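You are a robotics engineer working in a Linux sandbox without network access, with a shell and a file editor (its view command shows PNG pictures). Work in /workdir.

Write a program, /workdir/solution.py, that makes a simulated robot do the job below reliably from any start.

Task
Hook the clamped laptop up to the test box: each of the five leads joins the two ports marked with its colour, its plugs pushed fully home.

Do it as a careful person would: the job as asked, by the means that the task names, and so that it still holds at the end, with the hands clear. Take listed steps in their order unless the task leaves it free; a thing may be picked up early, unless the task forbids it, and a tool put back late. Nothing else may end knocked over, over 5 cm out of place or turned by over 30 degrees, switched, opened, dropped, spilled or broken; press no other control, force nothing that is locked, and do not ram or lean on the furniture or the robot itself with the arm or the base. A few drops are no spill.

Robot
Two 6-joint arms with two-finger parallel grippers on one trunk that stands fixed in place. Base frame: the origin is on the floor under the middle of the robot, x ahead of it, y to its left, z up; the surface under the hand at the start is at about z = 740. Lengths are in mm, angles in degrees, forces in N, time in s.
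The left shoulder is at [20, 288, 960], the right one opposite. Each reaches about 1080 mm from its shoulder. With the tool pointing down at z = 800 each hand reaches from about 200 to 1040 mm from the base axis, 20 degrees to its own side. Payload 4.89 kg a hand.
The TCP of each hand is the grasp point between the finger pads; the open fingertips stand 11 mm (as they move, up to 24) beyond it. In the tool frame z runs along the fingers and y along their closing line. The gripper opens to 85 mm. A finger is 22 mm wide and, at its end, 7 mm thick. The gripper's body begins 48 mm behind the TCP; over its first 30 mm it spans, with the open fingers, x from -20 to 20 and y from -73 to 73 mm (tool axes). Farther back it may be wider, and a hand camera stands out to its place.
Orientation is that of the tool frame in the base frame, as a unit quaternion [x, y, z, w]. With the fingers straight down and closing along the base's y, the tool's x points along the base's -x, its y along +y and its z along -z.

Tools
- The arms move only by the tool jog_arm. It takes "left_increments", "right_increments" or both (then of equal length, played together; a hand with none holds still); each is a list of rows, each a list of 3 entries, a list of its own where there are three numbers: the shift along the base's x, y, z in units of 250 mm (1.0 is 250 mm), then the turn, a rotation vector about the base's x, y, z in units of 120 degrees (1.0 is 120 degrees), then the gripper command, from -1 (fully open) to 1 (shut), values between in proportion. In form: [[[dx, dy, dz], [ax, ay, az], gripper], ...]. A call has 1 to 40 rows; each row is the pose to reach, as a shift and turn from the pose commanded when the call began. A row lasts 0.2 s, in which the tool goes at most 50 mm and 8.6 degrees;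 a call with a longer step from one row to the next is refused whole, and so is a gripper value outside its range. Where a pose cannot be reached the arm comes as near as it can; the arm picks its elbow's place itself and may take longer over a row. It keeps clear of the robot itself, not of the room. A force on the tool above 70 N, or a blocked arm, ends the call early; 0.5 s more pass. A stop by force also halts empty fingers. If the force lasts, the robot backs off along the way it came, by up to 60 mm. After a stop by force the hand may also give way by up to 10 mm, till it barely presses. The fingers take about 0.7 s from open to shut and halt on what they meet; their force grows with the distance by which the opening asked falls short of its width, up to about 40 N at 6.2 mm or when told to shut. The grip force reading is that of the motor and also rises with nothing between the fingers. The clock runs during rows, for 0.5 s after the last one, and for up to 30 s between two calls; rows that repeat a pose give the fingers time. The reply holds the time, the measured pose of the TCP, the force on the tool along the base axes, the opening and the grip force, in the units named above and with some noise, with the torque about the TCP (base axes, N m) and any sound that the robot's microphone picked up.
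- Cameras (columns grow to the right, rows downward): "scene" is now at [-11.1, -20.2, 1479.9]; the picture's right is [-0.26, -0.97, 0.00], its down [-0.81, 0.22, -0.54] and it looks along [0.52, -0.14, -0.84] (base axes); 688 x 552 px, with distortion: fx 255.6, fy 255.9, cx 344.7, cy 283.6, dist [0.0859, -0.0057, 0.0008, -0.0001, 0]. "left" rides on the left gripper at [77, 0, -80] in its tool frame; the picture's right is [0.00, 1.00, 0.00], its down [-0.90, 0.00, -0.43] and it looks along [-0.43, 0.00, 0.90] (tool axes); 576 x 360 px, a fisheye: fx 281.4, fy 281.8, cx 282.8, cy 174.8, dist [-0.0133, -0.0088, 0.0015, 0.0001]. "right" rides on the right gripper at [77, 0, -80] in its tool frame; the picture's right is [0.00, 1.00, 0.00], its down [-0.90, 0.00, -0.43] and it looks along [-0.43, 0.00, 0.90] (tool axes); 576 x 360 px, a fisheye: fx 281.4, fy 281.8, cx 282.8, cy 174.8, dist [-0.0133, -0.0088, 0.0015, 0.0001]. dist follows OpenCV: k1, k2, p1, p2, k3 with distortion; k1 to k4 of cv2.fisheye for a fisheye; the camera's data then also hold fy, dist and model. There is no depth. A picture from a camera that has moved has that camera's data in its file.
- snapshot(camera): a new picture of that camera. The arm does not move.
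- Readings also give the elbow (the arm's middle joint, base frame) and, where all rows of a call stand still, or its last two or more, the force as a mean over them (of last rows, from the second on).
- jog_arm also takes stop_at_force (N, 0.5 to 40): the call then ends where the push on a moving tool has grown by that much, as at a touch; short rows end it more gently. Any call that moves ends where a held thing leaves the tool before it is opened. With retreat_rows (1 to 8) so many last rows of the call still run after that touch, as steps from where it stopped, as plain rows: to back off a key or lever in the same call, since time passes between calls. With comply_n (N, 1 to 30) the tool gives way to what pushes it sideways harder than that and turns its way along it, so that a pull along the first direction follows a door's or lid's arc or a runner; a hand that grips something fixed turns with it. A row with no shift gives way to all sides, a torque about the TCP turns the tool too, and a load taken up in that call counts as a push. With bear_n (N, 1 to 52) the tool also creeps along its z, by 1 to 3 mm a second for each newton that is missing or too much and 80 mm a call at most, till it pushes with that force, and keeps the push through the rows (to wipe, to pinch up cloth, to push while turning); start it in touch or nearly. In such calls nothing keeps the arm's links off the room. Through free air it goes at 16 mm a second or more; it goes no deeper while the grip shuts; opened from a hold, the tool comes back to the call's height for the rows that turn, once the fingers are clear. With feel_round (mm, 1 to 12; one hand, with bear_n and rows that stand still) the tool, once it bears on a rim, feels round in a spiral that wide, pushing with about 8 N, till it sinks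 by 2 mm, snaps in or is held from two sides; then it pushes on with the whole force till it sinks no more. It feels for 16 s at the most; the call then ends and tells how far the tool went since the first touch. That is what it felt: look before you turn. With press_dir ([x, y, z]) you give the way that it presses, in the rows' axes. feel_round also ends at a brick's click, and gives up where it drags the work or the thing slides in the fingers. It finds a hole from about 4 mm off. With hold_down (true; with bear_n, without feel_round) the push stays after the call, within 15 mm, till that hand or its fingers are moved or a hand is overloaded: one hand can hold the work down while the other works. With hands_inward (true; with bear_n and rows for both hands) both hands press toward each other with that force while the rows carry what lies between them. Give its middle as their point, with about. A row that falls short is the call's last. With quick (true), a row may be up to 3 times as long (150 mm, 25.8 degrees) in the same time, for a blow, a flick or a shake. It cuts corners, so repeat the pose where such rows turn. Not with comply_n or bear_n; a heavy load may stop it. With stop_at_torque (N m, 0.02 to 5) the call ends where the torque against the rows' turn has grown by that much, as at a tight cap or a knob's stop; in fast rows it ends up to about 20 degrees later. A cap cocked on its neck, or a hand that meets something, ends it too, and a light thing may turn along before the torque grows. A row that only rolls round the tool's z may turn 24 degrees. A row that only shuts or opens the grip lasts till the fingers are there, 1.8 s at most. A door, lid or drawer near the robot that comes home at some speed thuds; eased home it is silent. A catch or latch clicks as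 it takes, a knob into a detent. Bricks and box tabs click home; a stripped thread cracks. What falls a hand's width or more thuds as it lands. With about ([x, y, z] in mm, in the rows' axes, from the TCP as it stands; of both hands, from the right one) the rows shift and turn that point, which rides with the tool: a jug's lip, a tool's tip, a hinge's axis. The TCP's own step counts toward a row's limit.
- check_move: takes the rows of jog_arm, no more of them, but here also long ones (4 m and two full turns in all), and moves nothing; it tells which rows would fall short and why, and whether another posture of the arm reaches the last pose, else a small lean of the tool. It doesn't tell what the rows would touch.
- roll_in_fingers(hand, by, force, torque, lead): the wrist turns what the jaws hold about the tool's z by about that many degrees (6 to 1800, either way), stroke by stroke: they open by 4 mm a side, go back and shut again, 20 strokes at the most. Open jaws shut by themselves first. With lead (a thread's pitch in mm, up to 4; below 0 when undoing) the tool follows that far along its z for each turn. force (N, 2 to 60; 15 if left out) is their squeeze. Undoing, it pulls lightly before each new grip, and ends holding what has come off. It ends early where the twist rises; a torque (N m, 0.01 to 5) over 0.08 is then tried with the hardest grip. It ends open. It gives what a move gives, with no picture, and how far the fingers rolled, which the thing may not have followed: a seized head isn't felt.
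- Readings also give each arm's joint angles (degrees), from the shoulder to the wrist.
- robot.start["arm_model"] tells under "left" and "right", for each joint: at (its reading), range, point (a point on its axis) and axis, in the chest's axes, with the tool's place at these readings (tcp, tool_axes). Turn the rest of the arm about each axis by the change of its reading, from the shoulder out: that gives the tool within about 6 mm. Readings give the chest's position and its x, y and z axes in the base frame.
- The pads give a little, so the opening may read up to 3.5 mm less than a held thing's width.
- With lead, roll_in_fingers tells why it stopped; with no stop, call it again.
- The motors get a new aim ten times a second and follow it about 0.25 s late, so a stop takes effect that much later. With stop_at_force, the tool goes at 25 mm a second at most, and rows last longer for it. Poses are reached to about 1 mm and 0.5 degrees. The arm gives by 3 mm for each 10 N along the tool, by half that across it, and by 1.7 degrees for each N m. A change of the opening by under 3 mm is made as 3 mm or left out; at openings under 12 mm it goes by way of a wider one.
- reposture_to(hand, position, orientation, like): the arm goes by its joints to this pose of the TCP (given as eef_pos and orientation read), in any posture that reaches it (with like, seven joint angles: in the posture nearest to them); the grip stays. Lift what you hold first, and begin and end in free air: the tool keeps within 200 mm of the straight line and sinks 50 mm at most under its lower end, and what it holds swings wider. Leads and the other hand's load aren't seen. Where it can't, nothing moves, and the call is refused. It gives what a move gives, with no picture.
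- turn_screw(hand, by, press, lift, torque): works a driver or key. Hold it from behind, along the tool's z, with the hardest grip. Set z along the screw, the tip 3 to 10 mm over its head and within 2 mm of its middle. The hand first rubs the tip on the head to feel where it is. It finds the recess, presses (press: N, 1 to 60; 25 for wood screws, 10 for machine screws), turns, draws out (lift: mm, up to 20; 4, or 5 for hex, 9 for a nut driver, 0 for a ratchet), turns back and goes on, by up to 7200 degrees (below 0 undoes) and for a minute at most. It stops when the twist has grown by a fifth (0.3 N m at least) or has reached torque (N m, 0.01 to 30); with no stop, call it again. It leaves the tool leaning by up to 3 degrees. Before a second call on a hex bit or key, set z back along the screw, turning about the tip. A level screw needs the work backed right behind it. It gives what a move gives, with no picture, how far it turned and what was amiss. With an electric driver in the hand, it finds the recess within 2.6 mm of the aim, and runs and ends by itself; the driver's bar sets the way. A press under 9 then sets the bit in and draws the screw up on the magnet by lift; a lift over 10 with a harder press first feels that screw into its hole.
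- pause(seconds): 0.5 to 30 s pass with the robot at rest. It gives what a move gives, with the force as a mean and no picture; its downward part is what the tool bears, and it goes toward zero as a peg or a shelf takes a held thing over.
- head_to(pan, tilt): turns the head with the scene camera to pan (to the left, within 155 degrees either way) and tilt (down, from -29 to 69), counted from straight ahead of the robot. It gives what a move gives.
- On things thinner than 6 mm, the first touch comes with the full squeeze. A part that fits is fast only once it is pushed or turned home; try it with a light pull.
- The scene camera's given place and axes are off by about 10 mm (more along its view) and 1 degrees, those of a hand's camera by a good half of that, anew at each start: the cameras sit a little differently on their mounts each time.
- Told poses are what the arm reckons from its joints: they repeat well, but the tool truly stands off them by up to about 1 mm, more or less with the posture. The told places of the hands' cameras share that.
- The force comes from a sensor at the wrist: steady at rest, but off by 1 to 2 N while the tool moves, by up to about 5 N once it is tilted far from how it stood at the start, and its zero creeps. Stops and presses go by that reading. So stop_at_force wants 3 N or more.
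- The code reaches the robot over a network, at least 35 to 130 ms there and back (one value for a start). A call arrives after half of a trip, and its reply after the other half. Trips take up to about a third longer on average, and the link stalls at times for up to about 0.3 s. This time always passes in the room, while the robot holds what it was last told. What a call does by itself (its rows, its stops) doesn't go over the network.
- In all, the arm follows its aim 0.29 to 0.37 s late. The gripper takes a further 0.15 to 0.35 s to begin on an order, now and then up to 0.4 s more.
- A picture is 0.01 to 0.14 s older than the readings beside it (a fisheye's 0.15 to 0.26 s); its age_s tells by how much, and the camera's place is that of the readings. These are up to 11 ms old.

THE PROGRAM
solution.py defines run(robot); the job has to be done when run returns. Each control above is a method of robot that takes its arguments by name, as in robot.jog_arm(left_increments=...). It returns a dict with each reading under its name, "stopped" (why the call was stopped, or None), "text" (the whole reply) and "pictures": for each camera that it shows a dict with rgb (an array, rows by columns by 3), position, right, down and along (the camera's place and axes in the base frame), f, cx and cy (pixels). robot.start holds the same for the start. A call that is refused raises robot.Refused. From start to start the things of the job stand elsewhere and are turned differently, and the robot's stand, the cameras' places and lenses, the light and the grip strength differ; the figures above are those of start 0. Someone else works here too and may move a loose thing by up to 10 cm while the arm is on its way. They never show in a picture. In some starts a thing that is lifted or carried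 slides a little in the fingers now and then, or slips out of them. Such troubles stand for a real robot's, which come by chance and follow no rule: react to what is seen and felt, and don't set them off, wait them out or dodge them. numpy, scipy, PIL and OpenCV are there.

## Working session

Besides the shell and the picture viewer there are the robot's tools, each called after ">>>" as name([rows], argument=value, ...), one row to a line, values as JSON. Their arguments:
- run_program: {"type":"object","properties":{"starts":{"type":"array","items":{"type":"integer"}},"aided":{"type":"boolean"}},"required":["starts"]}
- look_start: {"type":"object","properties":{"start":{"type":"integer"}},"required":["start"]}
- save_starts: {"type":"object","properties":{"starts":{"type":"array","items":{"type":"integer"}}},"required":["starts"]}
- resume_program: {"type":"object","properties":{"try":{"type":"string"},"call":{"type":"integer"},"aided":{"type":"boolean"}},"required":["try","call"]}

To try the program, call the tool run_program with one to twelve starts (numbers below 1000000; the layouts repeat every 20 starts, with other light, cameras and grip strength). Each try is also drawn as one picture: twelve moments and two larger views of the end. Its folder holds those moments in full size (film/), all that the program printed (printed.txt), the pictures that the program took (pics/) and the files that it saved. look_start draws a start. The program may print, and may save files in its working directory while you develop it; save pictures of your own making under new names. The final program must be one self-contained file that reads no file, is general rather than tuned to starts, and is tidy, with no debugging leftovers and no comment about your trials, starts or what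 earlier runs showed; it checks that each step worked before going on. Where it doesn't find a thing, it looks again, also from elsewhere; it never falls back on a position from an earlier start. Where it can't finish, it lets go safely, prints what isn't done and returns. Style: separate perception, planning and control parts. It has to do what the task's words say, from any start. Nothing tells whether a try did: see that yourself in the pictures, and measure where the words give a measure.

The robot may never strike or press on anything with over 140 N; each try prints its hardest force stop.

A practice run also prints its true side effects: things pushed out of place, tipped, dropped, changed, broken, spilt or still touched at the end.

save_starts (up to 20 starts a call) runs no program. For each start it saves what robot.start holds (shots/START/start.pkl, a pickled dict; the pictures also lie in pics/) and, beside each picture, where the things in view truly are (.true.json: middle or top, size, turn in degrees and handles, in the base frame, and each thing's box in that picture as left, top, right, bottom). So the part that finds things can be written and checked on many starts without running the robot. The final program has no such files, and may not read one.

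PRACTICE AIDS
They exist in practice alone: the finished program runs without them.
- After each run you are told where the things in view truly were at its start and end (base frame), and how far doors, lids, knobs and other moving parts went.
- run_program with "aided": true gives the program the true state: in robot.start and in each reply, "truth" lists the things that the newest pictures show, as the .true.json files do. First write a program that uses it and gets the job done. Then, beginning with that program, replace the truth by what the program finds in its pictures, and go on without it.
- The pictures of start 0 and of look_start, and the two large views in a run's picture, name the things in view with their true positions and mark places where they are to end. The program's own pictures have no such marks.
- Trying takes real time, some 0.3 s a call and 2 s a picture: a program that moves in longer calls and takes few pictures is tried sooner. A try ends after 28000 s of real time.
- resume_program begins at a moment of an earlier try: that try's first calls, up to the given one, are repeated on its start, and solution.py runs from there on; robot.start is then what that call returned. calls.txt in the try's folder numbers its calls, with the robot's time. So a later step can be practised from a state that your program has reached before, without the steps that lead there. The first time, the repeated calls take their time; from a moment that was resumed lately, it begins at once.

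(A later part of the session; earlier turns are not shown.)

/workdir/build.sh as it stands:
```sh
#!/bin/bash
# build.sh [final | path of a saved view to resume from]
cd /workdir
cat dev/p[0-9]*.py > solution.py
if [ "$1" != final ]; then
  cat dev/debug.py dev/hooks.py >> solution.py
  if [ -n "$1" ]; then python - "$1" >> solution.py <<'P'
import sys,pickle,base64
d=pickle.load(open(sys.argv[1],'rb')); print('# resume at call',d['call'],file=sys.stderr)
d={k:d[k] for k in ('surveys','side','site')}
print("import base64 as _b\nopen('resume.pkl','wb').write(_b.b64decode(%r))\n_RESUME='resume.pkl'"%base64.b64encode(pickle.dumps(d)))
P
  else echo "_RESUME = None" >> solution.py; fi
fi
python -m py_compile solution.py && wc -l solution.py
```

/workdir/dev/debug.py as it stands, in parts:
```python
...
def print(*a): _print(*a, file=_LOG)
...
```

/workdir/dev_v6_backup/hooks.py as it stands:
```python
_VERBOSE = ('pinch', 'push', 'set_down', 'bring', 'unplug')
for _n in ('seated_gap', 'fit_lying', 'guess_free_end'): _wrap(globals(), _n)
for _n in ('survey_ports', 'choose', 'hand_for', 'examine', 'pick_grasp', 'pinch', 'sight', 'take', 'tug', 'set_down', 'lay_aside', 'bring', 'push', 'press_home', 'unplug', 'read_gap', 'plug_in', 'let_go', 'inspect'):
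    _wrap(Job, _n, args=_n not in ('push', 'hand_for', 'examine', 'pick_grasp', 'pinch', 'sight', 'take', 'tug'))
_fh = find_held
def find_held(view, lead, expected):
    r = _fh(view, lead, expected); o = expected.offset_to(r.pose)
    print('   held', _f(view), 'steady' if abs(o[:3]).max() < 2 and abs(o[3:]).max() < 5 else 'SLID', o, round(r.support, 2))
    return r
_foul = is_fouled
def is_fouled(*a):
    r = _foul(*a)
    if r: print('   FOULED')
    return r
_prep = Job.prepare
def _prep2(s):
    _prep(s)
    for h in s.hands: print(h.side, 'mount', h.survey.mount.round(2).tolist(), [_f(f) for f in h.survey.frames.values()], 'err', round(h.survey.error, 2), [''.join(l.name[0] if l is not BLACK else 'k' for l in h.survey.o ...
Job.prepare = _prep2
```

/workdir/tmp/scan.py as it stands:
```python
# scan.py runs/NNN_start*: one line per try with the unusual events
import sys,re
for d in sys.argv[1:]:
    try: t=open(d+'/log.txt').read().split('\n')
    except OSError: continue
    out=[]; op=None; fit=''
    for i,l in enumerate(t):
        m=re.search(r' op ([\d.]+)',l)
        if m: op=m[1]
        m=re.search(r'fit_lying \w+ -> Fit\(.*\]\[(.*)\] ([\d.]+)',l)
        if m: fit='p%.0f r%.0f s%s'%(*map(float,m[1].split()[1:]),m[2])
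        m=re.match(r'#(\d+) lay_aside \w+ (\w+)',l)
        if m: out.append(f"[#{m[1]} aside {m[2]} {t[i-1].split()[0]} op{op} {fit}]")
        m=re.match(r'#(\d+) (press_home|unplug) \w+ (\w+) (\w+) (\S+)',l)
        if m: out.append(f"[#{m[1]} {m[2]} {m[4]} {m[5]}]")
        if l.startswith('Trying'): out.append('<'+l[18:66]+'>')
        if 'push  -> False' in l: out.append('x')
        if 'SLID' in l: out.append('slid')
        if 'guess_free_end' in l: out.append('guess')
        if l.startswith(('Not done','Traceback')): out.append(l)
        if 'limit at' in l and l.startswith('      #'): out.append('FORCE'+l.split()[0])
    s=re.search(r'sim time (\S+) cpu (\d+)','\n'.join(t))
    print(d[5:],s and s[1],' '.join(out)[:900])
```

>>> run_program(starts=[32,33,34,35,36,37,38,39,40,41,42,43], aided=false)

```text
start 32: the program ran to its end; ended at 891 s after 499 calls; force stops 0; side effects: none; picture: runs/022_start32/film.png
truly, at the start (base frame, mm): black power lead middle [263.0, -245.0, 739.0]; black power plug middle [331.0, -101.0, 745.0], turned -18.0 degrees; black power plug middle [285.0, -86.0, 745.0], turned -18.0 degrees; yellow network lead middle [507.0, 258.0, 743.0]; yellow network plug middle [568.0, 108.0, 746.0], turned -166.0 degrees; yellow network plug middle [521.0, 97.0, 746.0], turned -166.0 degrees; blue video lead middle [540.0, -242.0, 743.0]; blue video plug middle [493.0, -89.0, 745.0], turned 26.0 degrees; blue video plug middle [450.0, -110.0, 745.0], turned 26.0 degrees; red data lead middle [341.0, 201.0, 743.0]; red data plug middle [410.0, 56.0, 744.0], turned -164.0 degrees; red data plug middle [363.0, 44.0, 744.0], turned -160.0 degrees; green sound lead middle [265.0, 255.0, 737.0]; green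 sound plug middle [359.0, 125.0, 745.0], turned -160.0 degrees; green sound plug middle [315.0, 100.0, 745.0], turned -152.0 degrees
truly, at the end (base frame, mm): black power lead middle [459.0, 82.0, 762.0]; black power plug middle [590.0, -80.0, 782.0], turned -91.0 degrees; black power plug middle [590.0, 251.0, 782.0], turned -89.0 degrees; yellow network lead middle [449.0, 84.0, 757.0]; yellow network plug middle [592.0, 213.0, 782.0], turned -89.0 degrees; yellow network plug middle [592.0, -40.0, 782.0], turned -91.0 degrees; blue video lead middle [468.0, -12.0, 759.0]; blue video plug middle [589.0, -200.0, 782.0], turned -91.0 degrees; blue video plug middle [589.0, 175.0, 782.0], turned -90.0 degrees; red data lead middle [452.0, 37.0, 760.0]; red data plug middle [589.0, 137.0, 782.0], turned -91.0 degrees; red data plug middle [589.0, -120.0, 782.0], turned -90.0 degrees; green sound lead middle [447.0, -26.0, 760.0]; green sound plug middle [593.0, 99.0, 782.0], turned -90.0 degrees; green sound plug middle [593.0, -160.0, 782.0], turned -90.0 degrees; slim battery pack middle [440.0, -793.0, 756.0], turned -90.0 degrees
Trying again: the fingers missed the red lead
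All five leads are plugged in.

start 33: the program ran to its end; ended at 740 s after 413 calls; force stops 1, the hardest at 70 N; side effects: none; picture: runs/022_start33/film.png
truly, at the start (base frame, mm): black power lead middle [396.0, -360.0, 743.0]; black power plug middle [352.0, -206.0, 746.0], turned 22.0 degrees; black power plug middle [309.0, -225.0, 745.0], turned 23.0 degrees; yellow network lead middle [524.0, 178.0, 744.0]; yellow network plug middle [546.0, 18.0, 746.0], turned 180.0 degrees; yellow network plug middle [498.0, 18.0, 746.0], turned 179.0 degrees; blue video lead middle [395.0, -311.0, 745.0]; blue video plug middle [453.0, -162.0, 745.0], turned -12.0 degrees; blue video plug middle [406.0, -151.0, 745.0], turned -12.0 degrees; red data lead middle [341.0, 126.0, 742.0]; red data plug middle [333.0, -34.0, 744.0], turned 168.0 degrees; red data plug middle [286.0, -24.0, 744.0], turned 168.0 degrees; green sound lead middle [464.0, 151.0, 742.0]; green sound plug middle [450.0, -11.0, 745.0], turned 166.0 degrees; green sound plug middle [404.0, 0.0, 745.0], turned 166.0 degrees
truly, at the end (base frame, mm): black power lead middle [461.0, 29.0, 759.0]; black power plug middle [590.0, -130.0, 782.0], turned -90.0 degrees; black power plug middle [590.0, 201.0, 782.0], turned -89.0 degrees; yellow network lead middle [448.0, 35.0, 756.0]; yellow network plug middle [592.0, 163.0, 782.0], turned -89.0 degrees; yellow network plug middle [592.0, -90.0, 782.0], turned -91.0 degrees; blue video lead middle [467.0, -63.0, 761.0]; blue video plug middle [589.0, -249.0, 782.0], turned -90.0 degrees; blue video plug middle [589.0, 125.0, 782.0], turned -89.0 degrees; red data lead middle [445.0, -40.0, 761.0]; red data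 plug middle [589.0, 87.0, 782.0], turned -90.0 degrees; red data plug middle [590.0, -170.0, 782.0], turned -90.0 degrees; green sound lead middle [451.0, -68.0, 756.0]; green sound plug middle [593.0, 49.0, 782.0], turned -90.0 degrees; green sound plug middle [593.0, -210.0, 782.0], turned -90.0 degrees; slim battery pack middle [440.0, -843.0, 756.0], turned -90.0 degrees
All five leads are plugged in.

start 34: the program ran to its end; ended at 856 s after 495 calls; force stops 0; side effects: none; picture: runs/022_start34/film.png
truly, at the start (base frame, mm): black power lead middle [444.0, -121.0, 743.0]; black power plug middle [495.0, 31.0, 745.0], turned -10.0 degrees; black power plug middle [447.0, 39.0, 745.0], turned -9.0 degrees; yellow network lead middle [589.0, 280.0, 744.0]; yellow network plug middle [565.0, 120.0, 746.0], turned 163.0 degrees; yellow network plug middle [519.0, 135.0, 746.0], turned 163.0 degrees; blue video lead middle [450.0, -214.0, 744.0]; blue video plug middle [538.0, -78.0, 745.0], turned -23.0 degrees; blue video plug middle [492.0, -63.0, 747.0], turned -27.0 degrees; red data lead middle [583.0, 167.0, 742.0]; red data plug middle [583.0, 8.0, 744.0], turned 171.0 degrees; red data plug middle [535.0, 14.0, 744.0], turned 171.0 degrees; green sound lead middle [298.0, 317.0, 721.0]; green sound plug middle [404.0, 205.0, 745.0], turned -142.0 degrees; green sound plug middle [367.0, 174.0, 745.0], turned -141.0 degrees
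truly, at the end (base frame, mm): black power lead middle [512.0, 96.0, 759.0]; black power plug middle [639.0, -79.0, 781.0], turned -91.0 degrees; black power plug middle [639.0, 251.0, 782.0], turned -91.0 degrees; yellow network lead middle [497.0, 76.0, 759.0]; yellow network plug middle [642.0, 213.0, 782.0], turned -90.0 degrees; yellow network plug middle [642.0, -40.0, 782.0], turned -90.0 degrees; blue video lead middle [518.0, -13.0, 760.0]; blue video plug middle [639.0, -200.0, 782.0], turned -90.0 degrees; blue video plug middle [639.0, 175.0, 782.0], turned -89.0 degrees; red data lead middle [540.0, 26.0, 760.0]; red data plug middle [639.0, 137.0, 782.0], turned -89.0 degrees; red data plug middle [639.0, -120.0, 782.0], turned -90.0 degrees; green sound lead middle [497.0, -25.0, 759.0]; green sound plug middle [643.0, 99.0, 782.0], turned -90.0 degrees; green sound plug middle [643.0, -160.0, 781.0], turned -89.0 degrees; slim battery pack middle [490.0, -793.0, 756.0], turned -90.0 degrees
All five leads are plugged in.

start 35: the program ran to its end; ended at 1001 s after 575 calls; force stops 0; side effects: none; picture: runs/022_start35/film.png
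truly, at the start (base frame, mm): black power lead middle [388.0, -60.0, 743.0]; black power plug middle [393.0, 100.0, 745.0], turned 7.0 degrees; black power plug middle [345.0, 94.0, 745.0], turned 7.0 degrees; yellow network lead middle [456.0, 347.0, 745.0]; yellow network plug middle [556.0, 220.0, 747.0], turned -151.0 degrees; yellow network plug middle [514.0, 196.0, 747.0], turned -151.0 degrees; blue video lead middle [467.0, -54.0, 743.0]; blue video plug middle [494.0, 104.0, 745.0], turned -1.0 degrees; blue video plug middle [446.0, 105.0, 745.0], turned -1.0 degrees; red data lead middle [503.0, 365.0, 743.0]; red data plug middle [439.0, 219.0, 745.0], turned 147.0 degrees; red data plug middle [398.0, 245.0, 744.0], turned 148.0 degrees; green sound lead middle [286.0, 336.0, 742.0]; green sound plug middle [342.0, 183.0, 745.0], turned -168.0 degrees; green sound plug middle [295.0, 174.0, 745.0], turned -168.0 degrees
truly, at the end (base frame, mm): black power lead middle [496.0, 93.0, 777.0]; black power plug middle [590.0, -30.0, 782.0], turned -89.0 degrees; black power plug middle [590.0, 301.0, 782.0], turned -89.0 degrees; yellow network lead middle [513.0, 106.0, 784.0]; yellow network plug middle [592.0, 263.0, 782.0], turned -89.0 degrees; yellow network plug middle [592.0, 11.0, 782.0], turned -92.0 degrees; blue video lead middle [547.0, 17.0, 772.0]; blue video plug middle [589.0, 225.0, 782.0], turned -89.0 degrees; blue video plug middle [589.0, -150.0, 782.0], turned -90.0 degrees; red data lead middle [522.0, -14.0, 773.0]; red data plug middle [589.0, -70.0, 782.0], turned -90.0 degrees; red data plug middle [589.0, 186.0, 782.0], turned -86.0 degrees; green sound lead middle [452.0, 14.0, 758.0]; green sound plug middle [593.0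, 149.0, 782.0], turned -90.0 degrees; green sound plug middle [593.0, -110.0, 782.0], turned -90.0 degrees; slim battery pack middle [440.0, -743.0, 756.0], turned -90.0 degrees
All five leads are plugged in.

start 36: the program ran to its end; ended at 912 s after 531 calls; force stops 0; side effects: none; picture: runs/022_start36/film.png
truly, at the start (base frame, mm): black power lead middle [305.0, -291.0, 743.0]; black power plug middle [295.0, -131.0, 745.0], turned 12.0 degrees; black power plug middle [248.0, -141.0, 745.0], turned 12.0 degrees; yellow network lead middle [442.0, 222.0, 743.0]; yellow network plug middle [511.0, 76.0, 746.0], turned -162.0 degrees; yellow network plug middle [466.0, 62.0, 746.0], turned -169.0 degrees; blue video lead middle [482.0, -301.0, 743.0]; blue video plug middle [505.0, -143.0, 745.0], turned 0.0 degrees; blue video plug middle [457.0, -143.0, 745.0], turned 0.0 degrees; red data lead middle [335.0, 174.0, 744.0]; red data plug middle [397.0, 26.0, 744.0], turned -171.0 degrees; red data plug middle [348.0, 15.0, 745.0], turned -165.0 degrees; green sound lead middle [343.0, 130.0, 742.0]; green sound plug middle [300.0, -27.0, 745.0], turned 157.0 degrees; green sound plug middle [256.0, -8.0, 745.0], turned 156.0 degrees
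truly, at the end (base frame, mm): black power lead middle [407.0, -23.0, 761.0]; black power plug middle [540.0, -180.0, 782.0], turned -90.0 degrees; black power plug middle [540.0, 151.0, 782.0], turned -89.0 degrees; yellow network lead middle [406.0, -27.0, 758.0]; yellow network plug middle [542.0, 113.0, 782.0], turned -89.0 degrees; yellow network plug middle [542.0, -140.0, 782.0], turned -90.0 degrees; blue video lead middle [417.0, -104.0, 759.0]; blue video plug middle [539.0, -299.0, 782.0], turned -91.0 degrees; blue video plug middle [539.0, 75.0, 782.0], turned -90.0 degrees; red data lead middle [396.0, -82.0, 759.0]; red data plug middle [539.0, 37.0, 782.0], turned -90.0 degrees; red data plug middle [539.0, -220.0, 782.0], turned -90.0 degrees; green sound lead middle [415.0, -87.0, 761.0]; green sound plug middle [543.0, -1.0, 782.0], turned -90.0 degrees; green sound plug middle [543.0, -260.0, 782.0], turned -91.0 degrees; label feeder middle [501.0, 820.0, 777.0], turned -90.0 degrees
All five leads are plugged in.

start 37: the program ran to its end; ended at 999 s after 598 calls; force stops 0; side effects: none; picture: runs/022_start37/film.png
truly, at the start (base frame, mm): black power lead middle [331.0, -275.0, 743.0]; black power plug middle [369.0, -126.0, 745.0], turned -18.0 degrees; black power plug middle [322.0, -113.0, 745.0], turned -3.0 degrees; yellow network lead middle [577.0, 110.0, 743.0]; yellow network plug middle [580.0, -55.0, 746.0], turned 146.0 degrees; yellow network plug middle [540.0, -28.0, 746.0], turned 146.0 degrees; blue video lead middle [399.0, -240.0, 744.0]; blue video plug middle [457.0, -90.0, 745.0], turned -12.0 degrees; blue video plug middle [410.0, -81.0, 745.0], turned -12.0 degrees; red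 data lead middle [379.0, 156.0, 742.0]; red data plug middle [433.0, 5.0, 744.0], turned -169.0 degrees; red data plug middle [386.0, -4.0, 744.0], turned -169.0 degrees; green sound lead middle [258.0, 222.0, 732.0]; green sound plug middle [332.0, 81.0, 745.0], turned -158.0 degrees; green sound plug middle [288.0, 63.0, 745.0], turned -158.0 degrees
truly, at the end (base frame, mm): black power lead middle [479.0, -64.0, 762.0]; black power plug middle [589.0, -180.0, 782.0], turned -90.0 degrees; black power plug middle [589.0, 150.0, 782.0], turned -88.0 degrees; yellow network lead middle [468.0, -25.0, 770.0]; yellow network plug middle [592.0, 113.0, 782.0], turned -89.0 degrees; yellow network plug middle [592.0, -140.0, 782.0], turned 90.0 degrees; blue video lead middle [467.0, -114.0, 763.0]; blue video plug middle [589.0, -300.0, 782.0], turned -91.0 degrees; blue video plug middle [589.0, 75.0, 782.0], turned -89.0 degrees; red data lead middle [446.0, -83.0, 761.0]; red data plug middle [589.0, 37.0, 782.0], turned -90.0 degrees; red data plug middle [589.0, -220.0, 782.0], turned -90.0 degrees; green sound lead middle [449.0, -107.0, 764.0]; green sound plug middle [593.0, -1.0, 782.0], turned -89.0 degrees; green sound plug middle [593.0, -260.0, 782.0], turned -90.0 degrees
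All five leads are plugged in.

start 38: the program ran to its end; ended at 1919 s after 1117 calls; force stops 0; side effects: none; picture: runs/022_start38/film.png
truly, at the start (base frame, mm): black power lead middle [460.0, -360.0, 743.0]; black power plug middle [384.0, -220.0, 745.0], turned 35.0 degrees; black power plug middle [346.0, -249.0, 745.0], turned 37.0 degrees; yellow network lead middle [542.0, 184.0, 743.0]; yellow network plug middle [564.0, 21.0, 746.0], turned 166.0 degrees; yellow network plug middle [518.0, 32.0, 746.0], turned 166.0 degrees; blue video lead middle [507.0, -352.0, 745.0]; blue video plug middle [567.0, -204.0, 745.0], turned -14.0 degrees; blue video plug middle [521.0, -192.0, 745.0], turned -15.0 degrees; red data lead middle [365.0, 102.0, 744.0]; red data plug middle [350.0, -43.0, 744.0], turned -173.0 degrees; red data plug middle [302.0, -48.0, 744.0], turned -173.0 degrees; green sound lead middle [419.0, 171.0, 742.0]; green sound plug middle [346.0, 25.0, 745.0], turned 145.0 degrees; green sound plug middle [307.0, 53.0, 745.0], turned 145.0 degrees
truly, at the end (base frame, mm): black power lead middle [511.0, 39.0, 763.0]; black power plug middle [589.0, -130.0, 781.0], turned -90.0 degrees; black power plug middle [590.0, 201.0, 781.0], turned -90.0 degrees; yellow network lead middle [463.0, 16.0, 755.0]; yellow network plug middle [592.0, 163.0, 782.0], turned -89.0 degrees; yellow network plug middle [592.0, -90.0, 782.0], turned -91.0 degrees; blue video lead middle [489.0, -56.0, 764.0]; blue video plug middle [589.0, -249.0, 782.0], turned -92.0 degrees; blue video plug middle [589.0, 126.0, 781.0], turned -91.0 degrees; red data lead middle [543.0, -6.0, 774.0]; red data plug middle [589.0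, 87.0, 781.0], turned -89.0 degrees; red data plug middle [589.0, -169.0, 782.0], turned -93.0 degrees; green sound lead middle [515.0, -34.0, 778.0]; green sound plug middle [593.0, 49.0, 782.0], turned 90.0 degrees; green sound plug middle [593.0, -210.0, 782.0], turned -90.0 degrees; slim battery pack middle [440.0, -843.0, 756.0], turned -90.0 degrees
Trying again: the red plug cannot be grasped where it lies
Trying again: the red plug cannot be grasped where it lies
Trying again: the red plug cannot be grasped where it lies
Trying again: the fingers missed the red lead
Trying again: the fingers missed the red lead
Trying again: the fingers did not close on the red plug
Trying again: the fingers missed the red lead
Trying again: the fingers missed the red lead
Trying again: the red plug is not where it was seen
Trying again: the red plug is not where it was seen
Trying again: the fingers missed the red lead
Trying again: the fingers missed the red lead
Trying again: the red plug is not where it was seen
Trying again: the fingers missed the green lead
All five leads are plugged in.

start 39: the program ran to its end; ended at 1035 s after 587 calls; force stops 1, the hardest at 70 N; side effects: none; picture: runs/022_start39/film.png
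truly, at the start (base frame, mm): black power lead middle [242.0, -171.0, 743.0]; black power plug middle [303.0, -23.0, 745.0], turned -14.0 degrees; black power plug middle [256.0, -11.0, 745.0], turned -14.0 degrees; yellow network lead middle [499.0, 329.0, 743.0]; yellow network plug middle [525.0, 166.0, 746.0], turned 163.0 degrees; yellow network plug middle [480.0, 181.0, 746.0], turned 163.0 degrees; blue video lead middle [491.0, -85.0, 743.0]; blue video plug middle [539.0, 71.0, 745.0], turned 10.0 degrees; blue video plug middle [492.0, 63.0, 745.0], turned 10.0 degrees; red data lead middle [311.0, 249.0, 743.0]; red data plug middle [387.0, 108.0, 744.0], turned -160.0 degrees; red data plug middle [341.0, 92.0, 744.0], turned -161.0 degrees; green sound lead middle [226.0, 343.0, 742.0]; green sound plug middle [261.0, 188.0, 745.0], turned -175.0 degrees; green sound plug middle [249.0, 183.0, 745.0], turned -166.0 degrees
truly, at the end (base frame, mm): black power lead middle [410.0, 76.0, 761.0]; black power plug middle [540.0, -80.0, 782.0], turned -91.0 degrees; black power plug middle [539.0, 250.0, 782.0], turned -88.0 degrees; yellow network lead middle [400.0, 68.0, 758.0]; yellow network plug middle [542.0, 213.0, 782.0], turned -90.0 degrees; yellow network plug middle [542.0, -40.0, 782.0], turned -91.0 degrees; blue video lead middle [418.0, -8.0, 757.0]; blue video plug middle [539.0, -200.0, 782.0], turned -91.0 degrees; blue video plug middle [539.0, 174.0, 782.0], turned -86.0 degrees; red data lead middle [406.0, 38.0, 761.0]; red data plug middle [539.0, 137.0, 782.0], turned -90.0 degrees; red data plug middle [539.0, -120.0, 782.0], turned -90.0 degrees; green sound lead middle [396.0, -25.0, 760.0]; green sound plug middle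 [543.0, 99.0, 782.0], turned -90.0 degrees; green sound plug middle [543.0, -160.0, 782.0], turned -89.0 degrees; slim battery pack middle [482.0, -793.0, 756.0], turned -91.0 degrees
All five leads are plugged in.

start 40: the program ran to its end; ended at 812 s after 463 calls; force stops 0; side effects: none; picture: runs/022_start40/film.png
truly, at the start (base frame, mm): black power lead middle [367.0, -383.0, 743.0]; black power plug middle [318.0, -230.0, 745.0], turned 26.0 degrees; black power plug middle [275.0, -251.0, 745.0], turned 26.0 degrees; yellow network lead middle [482.0, 127.0, 743.0]; yellow network plug middle [516.0, -35.0, 746.0], turned 171.0 degrees; yellow network plug middle [469.0, -27.0, 746.0], turned 171.0 degrees; blue video lead middle [533.0, -372.0, 743.0]; blue video plug middle [480.0, -222.0, 745.0], turned 28.0 degrees; blue video plug middle [437.0, -244.0, 745.0], turned 28.0 degrees; red data lead middle [295.0, 50.0, 744.0]; red data plug middle [286.0, -110.0, 744.0], turned 165.0 degrees; red data plug middle [239.0, -99.0, 744.0], turned 166.0 degrees; green sound lead middle [340.0, 81.0, 742.0]; green sound plug middle [427.0, -56.0, 745.0], turned -156.0 degrees; green sound plug middle [383.0, -76.0, 745.0], turned -156.0 degrees
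truly, at the end (base frame, mm): black power lead middle [408.0, -16.0, 761.0]; black power plug middle [540.0, -180.0, 782.0], turned -90.0 degrees; black power plug middle [540.0, 151.0, 782.0], turned -90.0 degrees; yellow network lead middle [399.0, -29.0, 757.0]; yellow network plug middle [542.0, 113.0, 782.0], turned -89.0 degrees; yellow network plug middle [542.0, -140.0, 782.0], turned -91.0 degrees; blue video lead middle [418.0, -114.0, 759.0]; blue video plug middle [539.0, -299.0, 782.0], turned -91.0 degrees; blue video plug middle [539.0, 75.0, 782.0], turned -89.0 degrees; red data lead middle [398.0, -88.0, 759.0]; red data plug middle [539.0, 37.0, 782.0], turned -90.0 degrees; red data plug middle [540.0, -220.0, 782.0], turned -90.0 degrees; green sound lead middle [416.0, -83.0, 754.0]; green sound plug middle [543.0, -1.0, 782.0], turned -90.0 degrees; green sound plug middle [543.0, -260.0, 782.0], turned -90.0 degrees; label feeder middle [501.0, 820.0, 777.0], turned -90.0 degrees
All five leads are plugged in.

start 41: the program ran to its end; ended at 915 s after 512 calls; force stops 0; side effects: none; picture: runs/022_start41/film.png
truly, at the start (base frame, mm): black power lead middle [423.0, -64.0, 743.0]; black power plug middle [504.0, 74.0, 745.0], turned -22.0 degrees; black power plug middle [459.0, 92.0, 745.0], turned -22.0 degrees; yellow network lead middle [570.0, 351.0, 745.0]; yellow network plug middle [639.0, 205.0, 746.0], turned -163.0 degrees; yellow network plug middle [593.0, 191.0, 747.0], turned -163.0 degrees; blue video lead middle [616.0, -52.0, 743.0]; blue video plug middle [627.0, 108.0, 745.0], turned 38.0 degrees; blue video plug middle [589.0, 78.0, 745.0], turned 38.0 degrees; red data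 lead middle [550.0, 313.0, 742.0]; red data plug middle [488.0, 166.0, 744.0], turned 149.0 degrees; red data plug middle [447.0, 191.0, 744.0], turned 149.0 degrees; green sound lead middle [307.0, 247.0, 731.0]; green sound plug middle [391.0, 112.0, 745.0], turned -153.0 degrees; green sound plug middle [348.0, 91.0, 745.0], turned -154.0 degrees
truly, at the end (base frame, mm): black power lead middle [506.0, 149.0, 764.0]; black power plug middle [639.0, -29.0, 782.0], turned -93.0 degrees; black power plug middle [639.0, 300.0, 782.0], turned -88.0 degrees; yellow network lead middle [497.0, 135.0, 757.0]; yellow network plug middle [642.0, 263.0, 782.0], turned -89.0 degrees; yellow network plug middle [642.0, 10.0, 782.0], turned -89.0 degrees; blue video lead middle [557.0, 46.0, 767.0]; blue video plug middle [639.0, -149.0, 782.0], turned -91.0 degrees; blue video plug middle [639.0, 225.0, 782.0], turned -90.0 degrees; red data lead middle [498.0, 53.0, 759.0]; red data plug middle [639.0, 187.0, 782.0], turned -90.0 degrees; red data plug middle [639.0, -70.0, 782.0], turned -90.0 degrees; green sound lead middle [500.0, 8.0, 761.0]; green sound plug middle [643.0, 149.0, 782.0], turned -90.0 degrees; green sound plug middle [643.0, -110.0, 782.0], turned -89.0 degrees; slim battery pack middle [490.0, -743.0, 756.0], turned -90.0 degrees
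Trying again: the fingers missed the red lead
All five leads are plugged in.

start 42: the program ran to its end; ended at 806 s after 452 calls; force stops 0; side effects: none; picture: runs/022_start42/film.png
truly, at the start (base frame, mm): black power lead middle [395.0, -215.0, 745.0]; black power plug middle [366.0, -60.0, 745.0], turned 19.0 degrees; black power plug middle [320.0, -75.0, 745.0], turned 19.0 degrees; yellow network lead middle [457.0, 88.0, 746.0]; yellow network plug middle [485.0, -50.0, 746.0], turned -149.0 degrees; yellow network plug middle [444.0, -75.0, 746.0], turned -149.0 degrees; blue video lead middle [356.0, -441.0, 743.0]; blue video plug middle [425.0, -297.0, 745.0], turned -17.0 degrees; blue video plug middle [379.0, -283.0, 745.0], turned -17.0 degrees; red data lead middle [505.0, 201.0, 742.0]; red data plug middle [429.0, 61.0, 744.0], turned 143.0 degrees; red data plug middle [390.0, 89.0, 744.0], turned 143.0 degrees; green sound lead middle [367.0, 197.0, 742.0]; green sound plug middle [335.0, 37.0, 745.0], turned 160.0 degrees; green sound plug middle [289.0, 54.0, 745.0], turned 160.0 degrees
truly, at the end (base frame, mm): black power lead middle [458.0, -24.0, 758.0]; black power plug middle [590.0, -180.0, 782.0], turned -90.0 degrees; black power plug middle [590.0, 151.0, 782.0], turned -89.0 degrees; yellow network lead middle [455.0, 2.0, 756.0]; yellow network plug middle [592.0, 113.0, 782.0], turned -89.0 degrees; yellow network plug middle [592.0, -140.0, 782.0], turned -90.0 degrees; blue video lead middle [469.0, -116.0, 760.0]; blue video plug middle [589.0, -299.0, 781.0], turned -93.0 degrees; blue video plug middle [589.0, 75.0, 782.0], turned -89.0 degrees; red data lead middle [465.0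, -44.0, 759.0]; red data plug middle [589.0, 37.0, 782.0], turned -90.0 degrees; red data plug middle [589.0, -219.0, 782.0], turned -92.0 degrees; green sound lead middle [447.0, -125.0, 760.0]; green sound plug middle [593.0, -1.0, 782.0], turned -90.0 degrees; green sound plug middle [593.0, -260.0, 782.0], turned -90.0 degrees
All five leads are plugged in.

start 43: the program ran to its end; ended at 749 s after 428 calls; force stops 0; side effects: none; picture: runs/022_start43/film.png
truly, at the start (base frame, mm): black power lead middle [309.0, -88.0, 743.0]; black power plug middle [332.0, 71.0, 745.0], turned 0.0 degrees; black power plug middle [284.0, 70.0, 745.0], turned 0.0 degrees; yellow network lead middle [546.0, 249.0, 743.0]; yellow network plug middle [599.0, 97.0, 746.0], turned -170.0 degrees; yellow network plug middle [554.0, 88.0, 746.0], turned -169.0 degrees; blue video lead middle [517.0, -204.0, 743.0]; blue video plug middle [480.0, -49.0, 745.0], turned 22.0 degrees; blue video plug middle [436.0, -66.0, 745.0], turned 22.0 degrees; red data lead middle [397.0, 248.0, 742.0]; red data plug middle [420.0, 116.0, 744.0], turned -145.0 degrees; red data plug middle [381.0, 88.0, 744.0], turned -145.0 degrees; green sound lead middle [367.0, 395.0, 742.0]; green sound plug middle [372.0, 232.0, 745.0], turned 173.0 degrees; green sound plug middle [324.0, 238.0, 745.0], turned 173.0 degrees
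truly, at the end (base frame, mm): black power lead middle [458.0, 137.0, 761.0]; black power plug middle [590.0, -30.0, 782.0], turned -91.0 degrees; black power plug middle [590.0, 301.0, 782.0], turned -89.0 degrees; yellow network lead middle [448.0, 138.0, 757.0]; yellow network plug middle [592.0, 263.0, 782.0], turned -89.0 degrees; yellow network plug middle [592.0, 11.0, 782.0], turned -91.0 degrees; blue video lead middle [468.0, 37.0, 759.0]; blue video plug middle [589.0, -150.0, 782.0], turned -90.0 degrees; blue video plug middle [589.0, 225.0, 782.0], turned -90.0 degrees; red data lead middle [457.0, 98.0, 760.0]; red data plug middle [589.0, 187.0, 782.0], turned -89.0 degrees; red data plug middle [589.0, -70.0, 781.0], turned -91.0 degrees; green sound lead middle [447.0, 25.0, 760.0]; green sound plug middle [593.0, 149.0, 782.0], turned -90.0 degrees; green sound plug middle [593.0, -110.0, 782.0], turned -90.0 degrees; slim battery pack middle [440.0, -743.0, 756.0], turned -90.0 degrees
All five leads are plugged in.
```

```bash
cd /workdir; cmp solution.py tmp/final_v7.py && echo same; ls runs/022_start33 | head; ls runs/022_start33/pics | head -5; ls runs/022_start33/pics | wc -l; for s in 33 39; do echo == $s; grep -n -i -v -E "^[0-9]+ [0-9.]+ s (jog_arm|snapshot|check_move|head_to)$" runs/022_start$s/calls.txt | head -60 | cut -c1-160 | awk '{k=$0; sub(/^[0-9]+:[0-9]+ [0-9.]+ s /,"",k); c[k]++; if(c[k]<=2) print}'; done
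```

```text
same
calls.txt
film
film.png
pics
printed.txt
solution.py
000_left.json
000_left.png
000_right.json
000_right.png
000_scene.json
148
== 33
== 39
```

View /workdir/runs/022_start33/film.png

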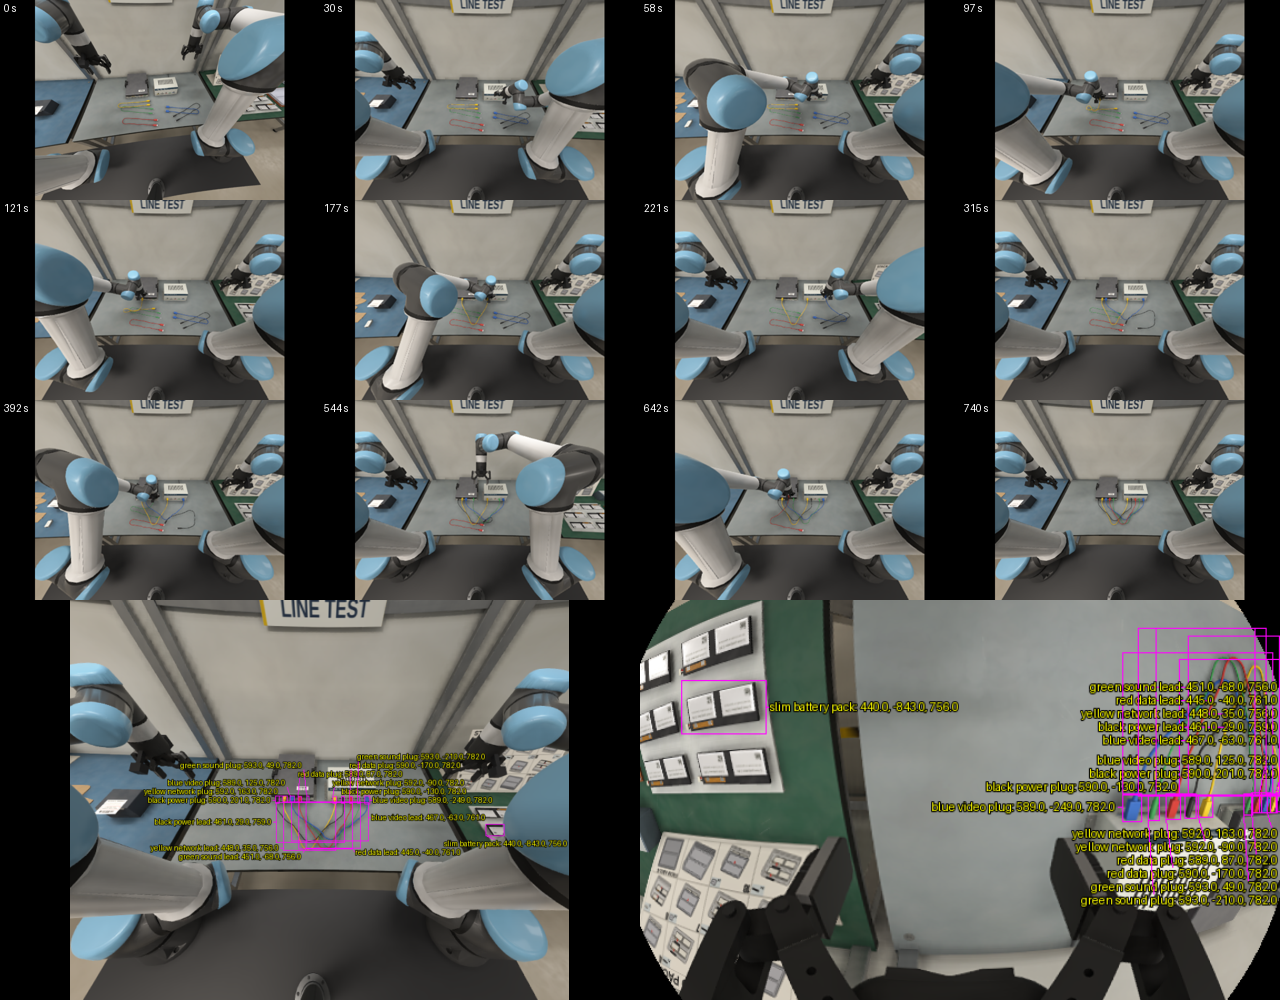

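```bash
cd /workdir; ./build.sh; ls runs/022_start38/pics | grep png | wc -l; ls runs/022_start38/pics | grep png | sed -n '1p;20p;100p;$p'; cat runs/022_start38/pics/$(ls runs/022_start38/pics | grep json | sed -n 30p) | tr -d ' \n' | cut -c1-500
```

```text
2006 solution.py
204
000_left.png
063_left.png
465_left.png
998_left.png
{"position":[468.0,32.5,929.2],"right":[0.4976,0.8674,-0.0002],"down":[0.8674,-0.4976,0.0018],"along":[0.0014,-0.0012,-1.0],"f":281.4,"cx":282.8,"cy":174.8,"fy":281.8,"dist":[-0.0133,-0.0088,0.0015,0.0001],"model":"fisheye","age_s":0.258}
```

>>> run_program(starts=[33,39], aided=false)

```text
start 33: the program ran to its end; ended at 799 s after 467 calls; force stops 0; side effects: none; picture: runs/023_start33/film.png
truly, at the start (base frame, mm): black power lead middle [396.0, -360.0, 743.0]; black power plug middle [352.0, -206.0, 746.0], turned 22.0 degrees; black power plug middle [309.0, -225.0, 745.0], turned 23.0 degrees; yellow network lead middle [524.0, 178.0, 744.0]; yellow network plug middle [546.0, 18.0, 746.0], turned 180.0 degrees; yellow network plug middle [498.0, 18.0, 746.0], turned 179.0 degrees; blue video lead middle [395.0, -311.0, 745.0]; blue video plug middle [453.0, -162.0, 745.0], turned -12.0 degrees; blue video plug middle [406.0, -151.0, 745.0], turned -12.0 degrees; red data lead middle [341.0, 126.0, 742.0]; red data plug middle [333.0, -34.0, 744.0], turned 168.0 degrees; red data plug middle [286.0, -24.0, 744.0], turned 168.0 degrees; green sound lead middle [464.0, 151.0, 742.0]; green sound plug middle [450.0, -11.0, 745.0], turned 166.0 degrees; green sound plug middle [404.0, 0.0, 745.0], turned 166.0 degrees
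truly, at the end (base frame, mm): black power lead middle [458.0, 32.0, 759.0]; black power plug middle [590.0, -129.0, 782.0], turned -91.0 degrees; black power plug middle [590.0, 201.0, 782.0], turned -89.0 degrees; yellow network lead middle [448.0, 36.0, 757.0]; yellow network plug middle [592.0, 163.0, 782.0], turned -90.0 degrees; yellow network plug middle [592.0, -90.0, 782.0], turned -90.0 degrees; blue video lead middle [467.0, -63.0, 760.0]; blue video plug middle [589.0, -249.0, 782.0], turned -91.0 degrees; blue video plug middle [589.0, 125.0, 782.0], turned -89.0 degrees; red data lead middle [447.0, -48.0, 760.0]; red data plug middle [589.0, 87.0, 782.0], turned -90.0 degrees; red data plug middle [590.0, -170.0, 782.0], turned -90.0 degrees; green sound lead middle [452.0, -54.0, 757.0]; green sound plug middle [593.0, 49.0, 782.0], turned -90.0 degrees; green sound plug middle [593.0, -210.0, 782.0], turned -90.0 degrees; slim battery pack middle [440.0, -843.0, 756.0], turned -90.0 degrees
left: [] turns 12 tugs 0

start 39: the program ran to its end; ended at 1236 s after 719 calls; force stops 0; side effects: none; picture: runs/023_start39/film.png
truly, at the start (base frame, mm): black power lead middle [242.0, -171.0, 743.0]; black power plug middle [303.0, -23.0, 745.0], turned -14.0 degrees; black power plug middle [256.0, -11.0, 745.0], turned -14.0 degrees; yellow network lead middle [499.0, 329.0, 743.0]; yellow network plug middle [525.0, 166.0, 746.0], turned 163.0 degrees; yellow network plug middle [480.0, 181.0, 746.0], turned 163.0 degrees; blue video lead middle [491.0, -85.0, 743.0]; blue video plug middle [539.0, 71.0, 745.0], turned 10.0 degrees; blue video plug middle [492.0, 63.0, 745.0], turned 10.0 degrees; red data lead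 middle [311.0, 249.0, 743.0]; red data plug middle [387.0, 108.0, 744.0], turned -160.0 degrees; red data plug middle [341.0, 92.0, 744.0], turned -161.0 degrees; green sound lead middle [226.0, 343.0, 742.0]; green sound plug middle [261.0, 188.0, 745.0], turned -175.0 degrees; green sound plug middle [249.0, 183.0, 745.0], turned -166.0 degrees
truly, at the end (base frame, mm): black power lead middle [417.0, 96.0, 758.0]; black power plug middle [540.0, -80.0, 782.0], turned -89.0 degrees; black power plug middle [540.0, 251.0, 782.0], turned -90.0 degrees; yellow network lead middle [399.0, 69.0, 760.0]; yellow network plug middle [542.0, 213.0, 782.0], turned -90.0 degrees; yellow network plug middle [542.0, -40.0, 782.0], turned -91.0 degrees; blue video lead middle [418.0, -6.0, 758.0]; blue video plug middle [539.0, -200.0, 782.0], turned -91.0 degrees; blue video plug middle [539.0, 175.0, 782.0], turned -89.0 degrees; red data lead middle [396.0, 5.0, 757.0]; red data plug middle [539.0, 137.0, 782.0], turned -90.0 degrees; red data plug middle [539.0, -119.0, 782.0], turned -92.0 degrees; green sound lead middle [412.0, -27.0, 762.0]; green sound plug middle [543.0, -160.0, 782.0], turned -90.0 degrees; green sound plug middle [543.0, 99.0, 782.0], turned -90.0 degrees; slim battery pack middle [482.0, -793.0, 756.0], turned -91.0 degrees
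left: [] turns 23 tugs 10
```

```bash
cd /workdir; cat tmp/pushes.py | head -30; python tmp/scan.py runs/023_start*; python - <<'P'
import re,glob
import numpy as np
for d in sorted(glob.glob('/workdir/runs/023_start*'))+sorted(glob.glob('/workdir/runs/019_start*')):
    out=[]; mx=0; last=None
    for l in open(d+'/log.txt'):
        m=re.search(r'#(\d+) to .* F \[([^\]]*)\]',l)
        if m:
            f=np.linalg.norm([float(x) for x in m[2].split()]); mx=max(mx,f)
        if 'push  ->' in l: out.append(round(mx)); mx=0
    print(d[-11:],out)
P
```

```text
import re,sys,glob
rows=[]
for f in sorted(sum((glob.glob(a+'/log.txt') for a in sys.argv[1:]),[])):
    cur=None
    for l in open(f):
        m=re.match(r'#\d+ plug_in (\w+) (\w+) (\w+)',l)
        if m: name=(f.split('/')[1],)+m.groups(); cur=[]; continue
        if cur is None: continue
        m=re.match(r'\s+#\d+ to \[\s*([-\d.]+).*? at \[\s*([-\d.]+).*? F \[\s*([-\d.]+)',l)
        if m: cur.append(tuple(map(float,m.groups())))
        m=re.match(r'\s+push  -> (\w+)',l)
        if m:
            x0=cur[0][0]-5.5
            rows.append((name[2],name,m.group(1),' '.join(f'{b-x0:.1f}:{-c:.0f}' for a,b,c in cur[:-1]))); cur=[]
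        if 'plug_in  ->' in l: cur=None
for r in sorted(rows): print(r[1][0][4:].replace('start',''),r[1][1][0],r[1][2],r[1][3][0],r[2],r[3])
023_start33 791.4 slid [#415 aside red #415 op16.5 p2 r-1 s0.83]
023_start39 1228.0 [#75 aside blue FOULED op20.0 p1 r-1 s0.93] [#135 aside blue FOULED op20.0 p3 r-0 s0.95] <fingers missed the yellow lead> guess [#692 press_home blue 1.84]
023_start33 [16, 23, 19, 21, 18, 15, 22, 25, 13, 18, 15]
023_start39 [16, 13, 18, 17, 17, 12, 15, 18, 25, 16, 53]
019_start20 [17, 16, 24, 20, 20, 12, 20, 14, 18, 20]
019_start21 [26, 16, 19, 19, 12, 20, 13, 22, 21, 20]
019_start22 [19, 25, 10, 17, 46, 48, 29, 14, 14, 14, 19, 19, 20, 20, 20, 19, 19, 19, 19, 12, 23, 13]
019_start23 [24, 17, 21, 24, 11, 20, 13, 15, 20, 14]
019_start24 [17, 29, 29, 15, 13, 16, 14, 57, 10, 19, 21]
019_start25 [17, 25, 20, 18, 13, 16, 24, 25, 20, 12]
019_start26 [16, 19, 12, 12, 22, 13, 18, 18, 15, 21]
019_start27 [17, 19, 14, 20, 15, 19, 28, 61, 20, 22, 18, 13]
019_start28 [20, 15, 24, 22, 18, 22, 19, 14, 14, 22]
019_start29 [24, 23, 21, 18, 13, 19, 23, 17, 15, 15, 15, 16]
019_start30 [14, 11, 19, 18, 22, 28, 19, 16, 15, 15, 56]
019_start31 [14, 19, 13, 21, 15, 11, 21, 21, 28, 29, 16]
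```

```bash
cd /workdir; grep -A16 "press_home" runs/023_start39/log.txt | cut -c1-150 | head -20; python - <<'P'
for s in (33,39):
    rows=[l.split() for l in open(f'/workdir/runs/022_start{s}/calls.txt') if l[0].isdigit()]
    t=[float(r[1]) for r in rows]; k=[r[3] for r in rows]; n=[int(r[0]) for r in rows]
    print('start',s); seq=[]
    for i in range(1,len(rows)):
        if k[i]=='jog_arm': seq.append(round(t[i]-t[i-1],1))
        elif k[i]=='snapshot':
            short=sum(1.15<=x<=1.75 for x in seq)
            if short>=3 and len(seq)>=6 and seq[0]<4: print('  up to call',n[i],seq)
            seq=[]
P
```

```text
#692 press_home left laptop blue 1.84
      #695 to [514.9 175.7 798.4] at [511.1 175.3 797.8] F [-8.5 -0.7  1. ] M [0.12, 0.21, 0.07] op 8.0 39.2 
      #696 to [517.9 175.7 798.4] at [511.3 175.2 797.9] F [-17.6   0.1   1.9] M [0.1, 0.37, 0.07] op 8.0 39.4 
      #697 to [520.9 175.7 798.4] at [511.4 175.2 797.7] F [-26.9   0.6   5.7] M [0.14, 0.46, 0.07] op 8.0 39.2 
      #698 to [523.9 175.7 798.4] at [511.6 175.2 797.8] F [-35.    0.9   5.3] M [0.11, 0.64, 0.06] op 8.0 39.3 
      #699 to [526.9 175.7 798.4] at [513.2 175.  797.4] F [-40.1   1.1   4.8] M [0.11, 0.69, 0.07] op 8.4 39.1 
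      #700 to [529.9 175.7 798.4] at [513.8 175.1 797. ] F [-46.3   1.3   6.7] M [0.15, 0.6, 0.06] op 8.4 39.9 
      #701 to [532.9 175.7 798.4] at [514.  175.1 796.9] F [-52.3   1.3   8.6] M [0.11, 0.67, 0.06] op 8.4 39.7 
      #702 to [516.7 175.7 798.4] at [513.4 175.1 796.7] F [-8.7  0.  -1. ] M [-0.02, 0.29, 0.02] op 8.4 39.7 
      #703 to [513.9 175.7 798.4] at [513.3 175.2 797.4] F [-3.1 -0.2 -0.9] M [0.04, 0.1, 0.02] op 8.4 39.6 
   push  -> True
   seated_gap v108 blue -> -0.10
   press_home  -> -0.10
   seated_gap v106 red -> -0.27
   seated_gap v106 green -> -0.33
   seated_gap v106 black -> 0.00
   inspect  -> True
#706 inspect 
   seated_gap v109 yellow -> -0.18
   seated_gap v109 blue -> -0.20
start 33
  up to call 74 [3.8, 1.5, 0.9, 1.6, 1.5, 4.5, 5.3, 1.9, 3.5, 1.6]
  up to call 86 [1.8, 1.9, 1.5, 1.6, 1.5, 1.5, 1.5, 1.3, 1.1, 1.5, 2.3]
  up to call 107 [3.8, 1.7, 0.9, 1.6, 1.0, 4.5, 7.4, 2.0, 3.5, 1.5]
  up to call 121 [1.8, 2.0, 1.7, 1.7, 1.7, 1.7, 1.7, 1.7, 1.5, 1.1, 0.9, 1.5, 2.6]
  up to call 143 [3.5, 1.5, 1.0, 1.6, 1.1, 4.5, 4.9, 1.9, 3.5, 1.5]
  up to call 154 [1.9, 1.9, 1.7, 1.5, 1.7, 1.5, 1.5, 1.2, 1.5, 2.5]
  up to call 175 [3.7, 1.7, 0.9, 1.6, 1.1, 4.5, 13.9, 1.9, 3.5, 1.5]
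  up to call 186 [1.8, 2.0, 1.5, 1.5, 1.5, 1.5, 1.5, 1.1, 1.7, 2.3]
  up to call 209 [2.5, 3.7, 1.5, 1.4, 2.5, 1.5, 1.5, 1.6, 1.5, 4.7]
  up to call 227 [3.8, 1.5, 0.9, 1.6, 1.1, 4.5, 5.0, 2.0, 3.5, 1.5]
  up to call 240 [1.9, 1.9, 1.5, 1.5, 1.5, 1.5, 1.5, 1.5, 1.3, 1.2, 1.3, 2.5]
  up to call 273 [2.0, 1.9, 1.7, 1.7, 1.8, 1.7, 1.7, 1.5, 1.1, 1.9, 2.3]
  up to call 296 [3.8, 2.8, 1.8, 1.6, 1.2, 4.5, 16.7, 3.5, 1.9, 3.5, 1.5]
  up to call 307 [1.9, 1.9, 1.5, 1.5, 1.5, 1.5, 1.5, 1.1, 2.0, 2.3]
  up to call 340 [1.9, 1.9, 1.7, 1.5, 1.7, 1.5, 1.7, 1.5, 1.1, 1.8, 2.5]
  up to call 362 [3.6, 1.6, 0.9, 1.5, 1.1, 4.5, 8.7, 2.0, 3.5, 1.5]
  up to call 372 [2.0, 2.0, 1.5, 1.5, 1.5, 1.4, 1.1, 1.5, 2.5]
  up to call 393 [3.8, 1.7, 0.9, 1.6, 1.0, 4.6, 12.5, 1.9, 3.5, 1.5]
  up to call 403 [1.8, 1.9, 1.8, 1.7, 1.7, 1.5, 0.9, 1.5, 2.6]
start 39
  up to call 75 [3.9, 1.5, 0.9, 1.6, 1.4, 4.5, 6.2, 2.0, 3.5, 1.5]
  up to call 86 [1.5, 4.8, 3.0, 1.5, 1.5, 1.5, 2.5]
  up to call 104 [3.9, 1.5, 0.9, 1.6, 2.6, 4.5, 11.6, 2.0, 3.5, 1.5]
  up to call 114 [1.8, 2.0, 1.7, 1.7, 1.5, 1.6, 1.1, 1.5, 2.3]
  up to call 146 [1.5, 4.8, 3.0, 1.3, 1.5, 1.6, 2.5]
  up to call 164 [3.7, 1.5, 0.9, 1.6, 1.1, 4.5, 3.1, 2.0, 3.5, 1.5]
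  up to call 174 [1.8, 2.0, 1.5, 1.7, 1.5, 1.5, 1.0, 1.9, 2.3]
  up to call 199 [2.5, 3.7, 1.7, 1.6, 3.5, 1.5, 1.6, 1.5, 1.6, 4.7]
  up to call 217 [3.8, 1.5, 0.9, 1.6, 1.1, 4.5, 13.2, 2.0, 3.5, 1.5]
  up to call 229 [1.8, 1.9, 1.6, 1.5, 1.5, 1.5, 1.6, 1.5, 1.1, 1.9, 2.4]
  up to call 251 [2.9, 3.2, 1.8, 1.1, 1.6, 1.3, 1.5, 1.6, 1.5, 1.6, 2.8]
  up to call 288 [3.8, 1.5, 1.0, 1.5, 1.1, 4.6, 4.5, 2.0, 3.5, 1.5]
  up to call 300 [1.8, 1.9, 1.6, 1.7, 1.5, 1.7, 1.6, 1.5, 1.1, 1.5, 2.4]
  up to call 321 [3.8, 1.6, 0.9, 1.6, 1.1, 4.5, 8.7, 1.9, 3.6, 1.5]
  up to call 333 [2.0, 1.9, 1.7, 1.8, 1.5, 1.7, 1.7, 1.6, 1.1, 1.7, 2.4]
  up to call 354 [3.9, 1.7, 0.9, 1.6, 1.2, 4.5, 15.5, 2.0, 3.5, 1.6]
  up to call 365 [1.8, 1.9, 1.6, 1.7, 1.5, 1.7, 1.5, 1.2, 1.9, 2.3]
  up to call 397 [1.8, 1.9, 1.6, 1.5, 1.5, 1.5, 1.2, 1.5, 2.5]
  up to call 419 [2.9, 3.7, 1.6, 1.5, 4.5, 1.7, 1.5, 1.6, 1.5, 3.5]
  up to call 437 [3.9, 1.5, 0.9, 1.6, 1.1, 4.5, 6.7, 2.0, 3.5, 1.6]
  up to call 447 [1.8, 2.0, 1.5, 1.7, 1.5, 1.5, 1.0, 1.5, 2.5]
  up to call 472 [2.5, 3.7, 1.5, 1.6, 5.5, 1.5, 1.7, 1.5, 1.5, 4.1]
  up to call 491 [3.8, 1.5, 1.0, 1.6, 1.0, 4.6, 8.5, 1.9, 3.6, 1.5]
  up to call 503 [1.8, 2.0, 1.5, 1.7, 1.6, 1.6, 1.5, 1.5, 1.1, 1.5, 2.6]
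  up to call 535 [2.5, 3.6, 1.6, 0.9, 0.9, 0.9, 1.4, 1.5, 1.6, 3.9]
  up to call 564 [3.8, 1.5, 0.9, 1.6, 1.1, 4.5, 16.7, 2.3, 2.0, 3.5, 1.5]
  up to call 577 [1.8, 1.9, 1.8, 1.7, 1.5, 1.8, 1.7, 1.7, 1.5, 1.2, 1.5, 2.5]
```

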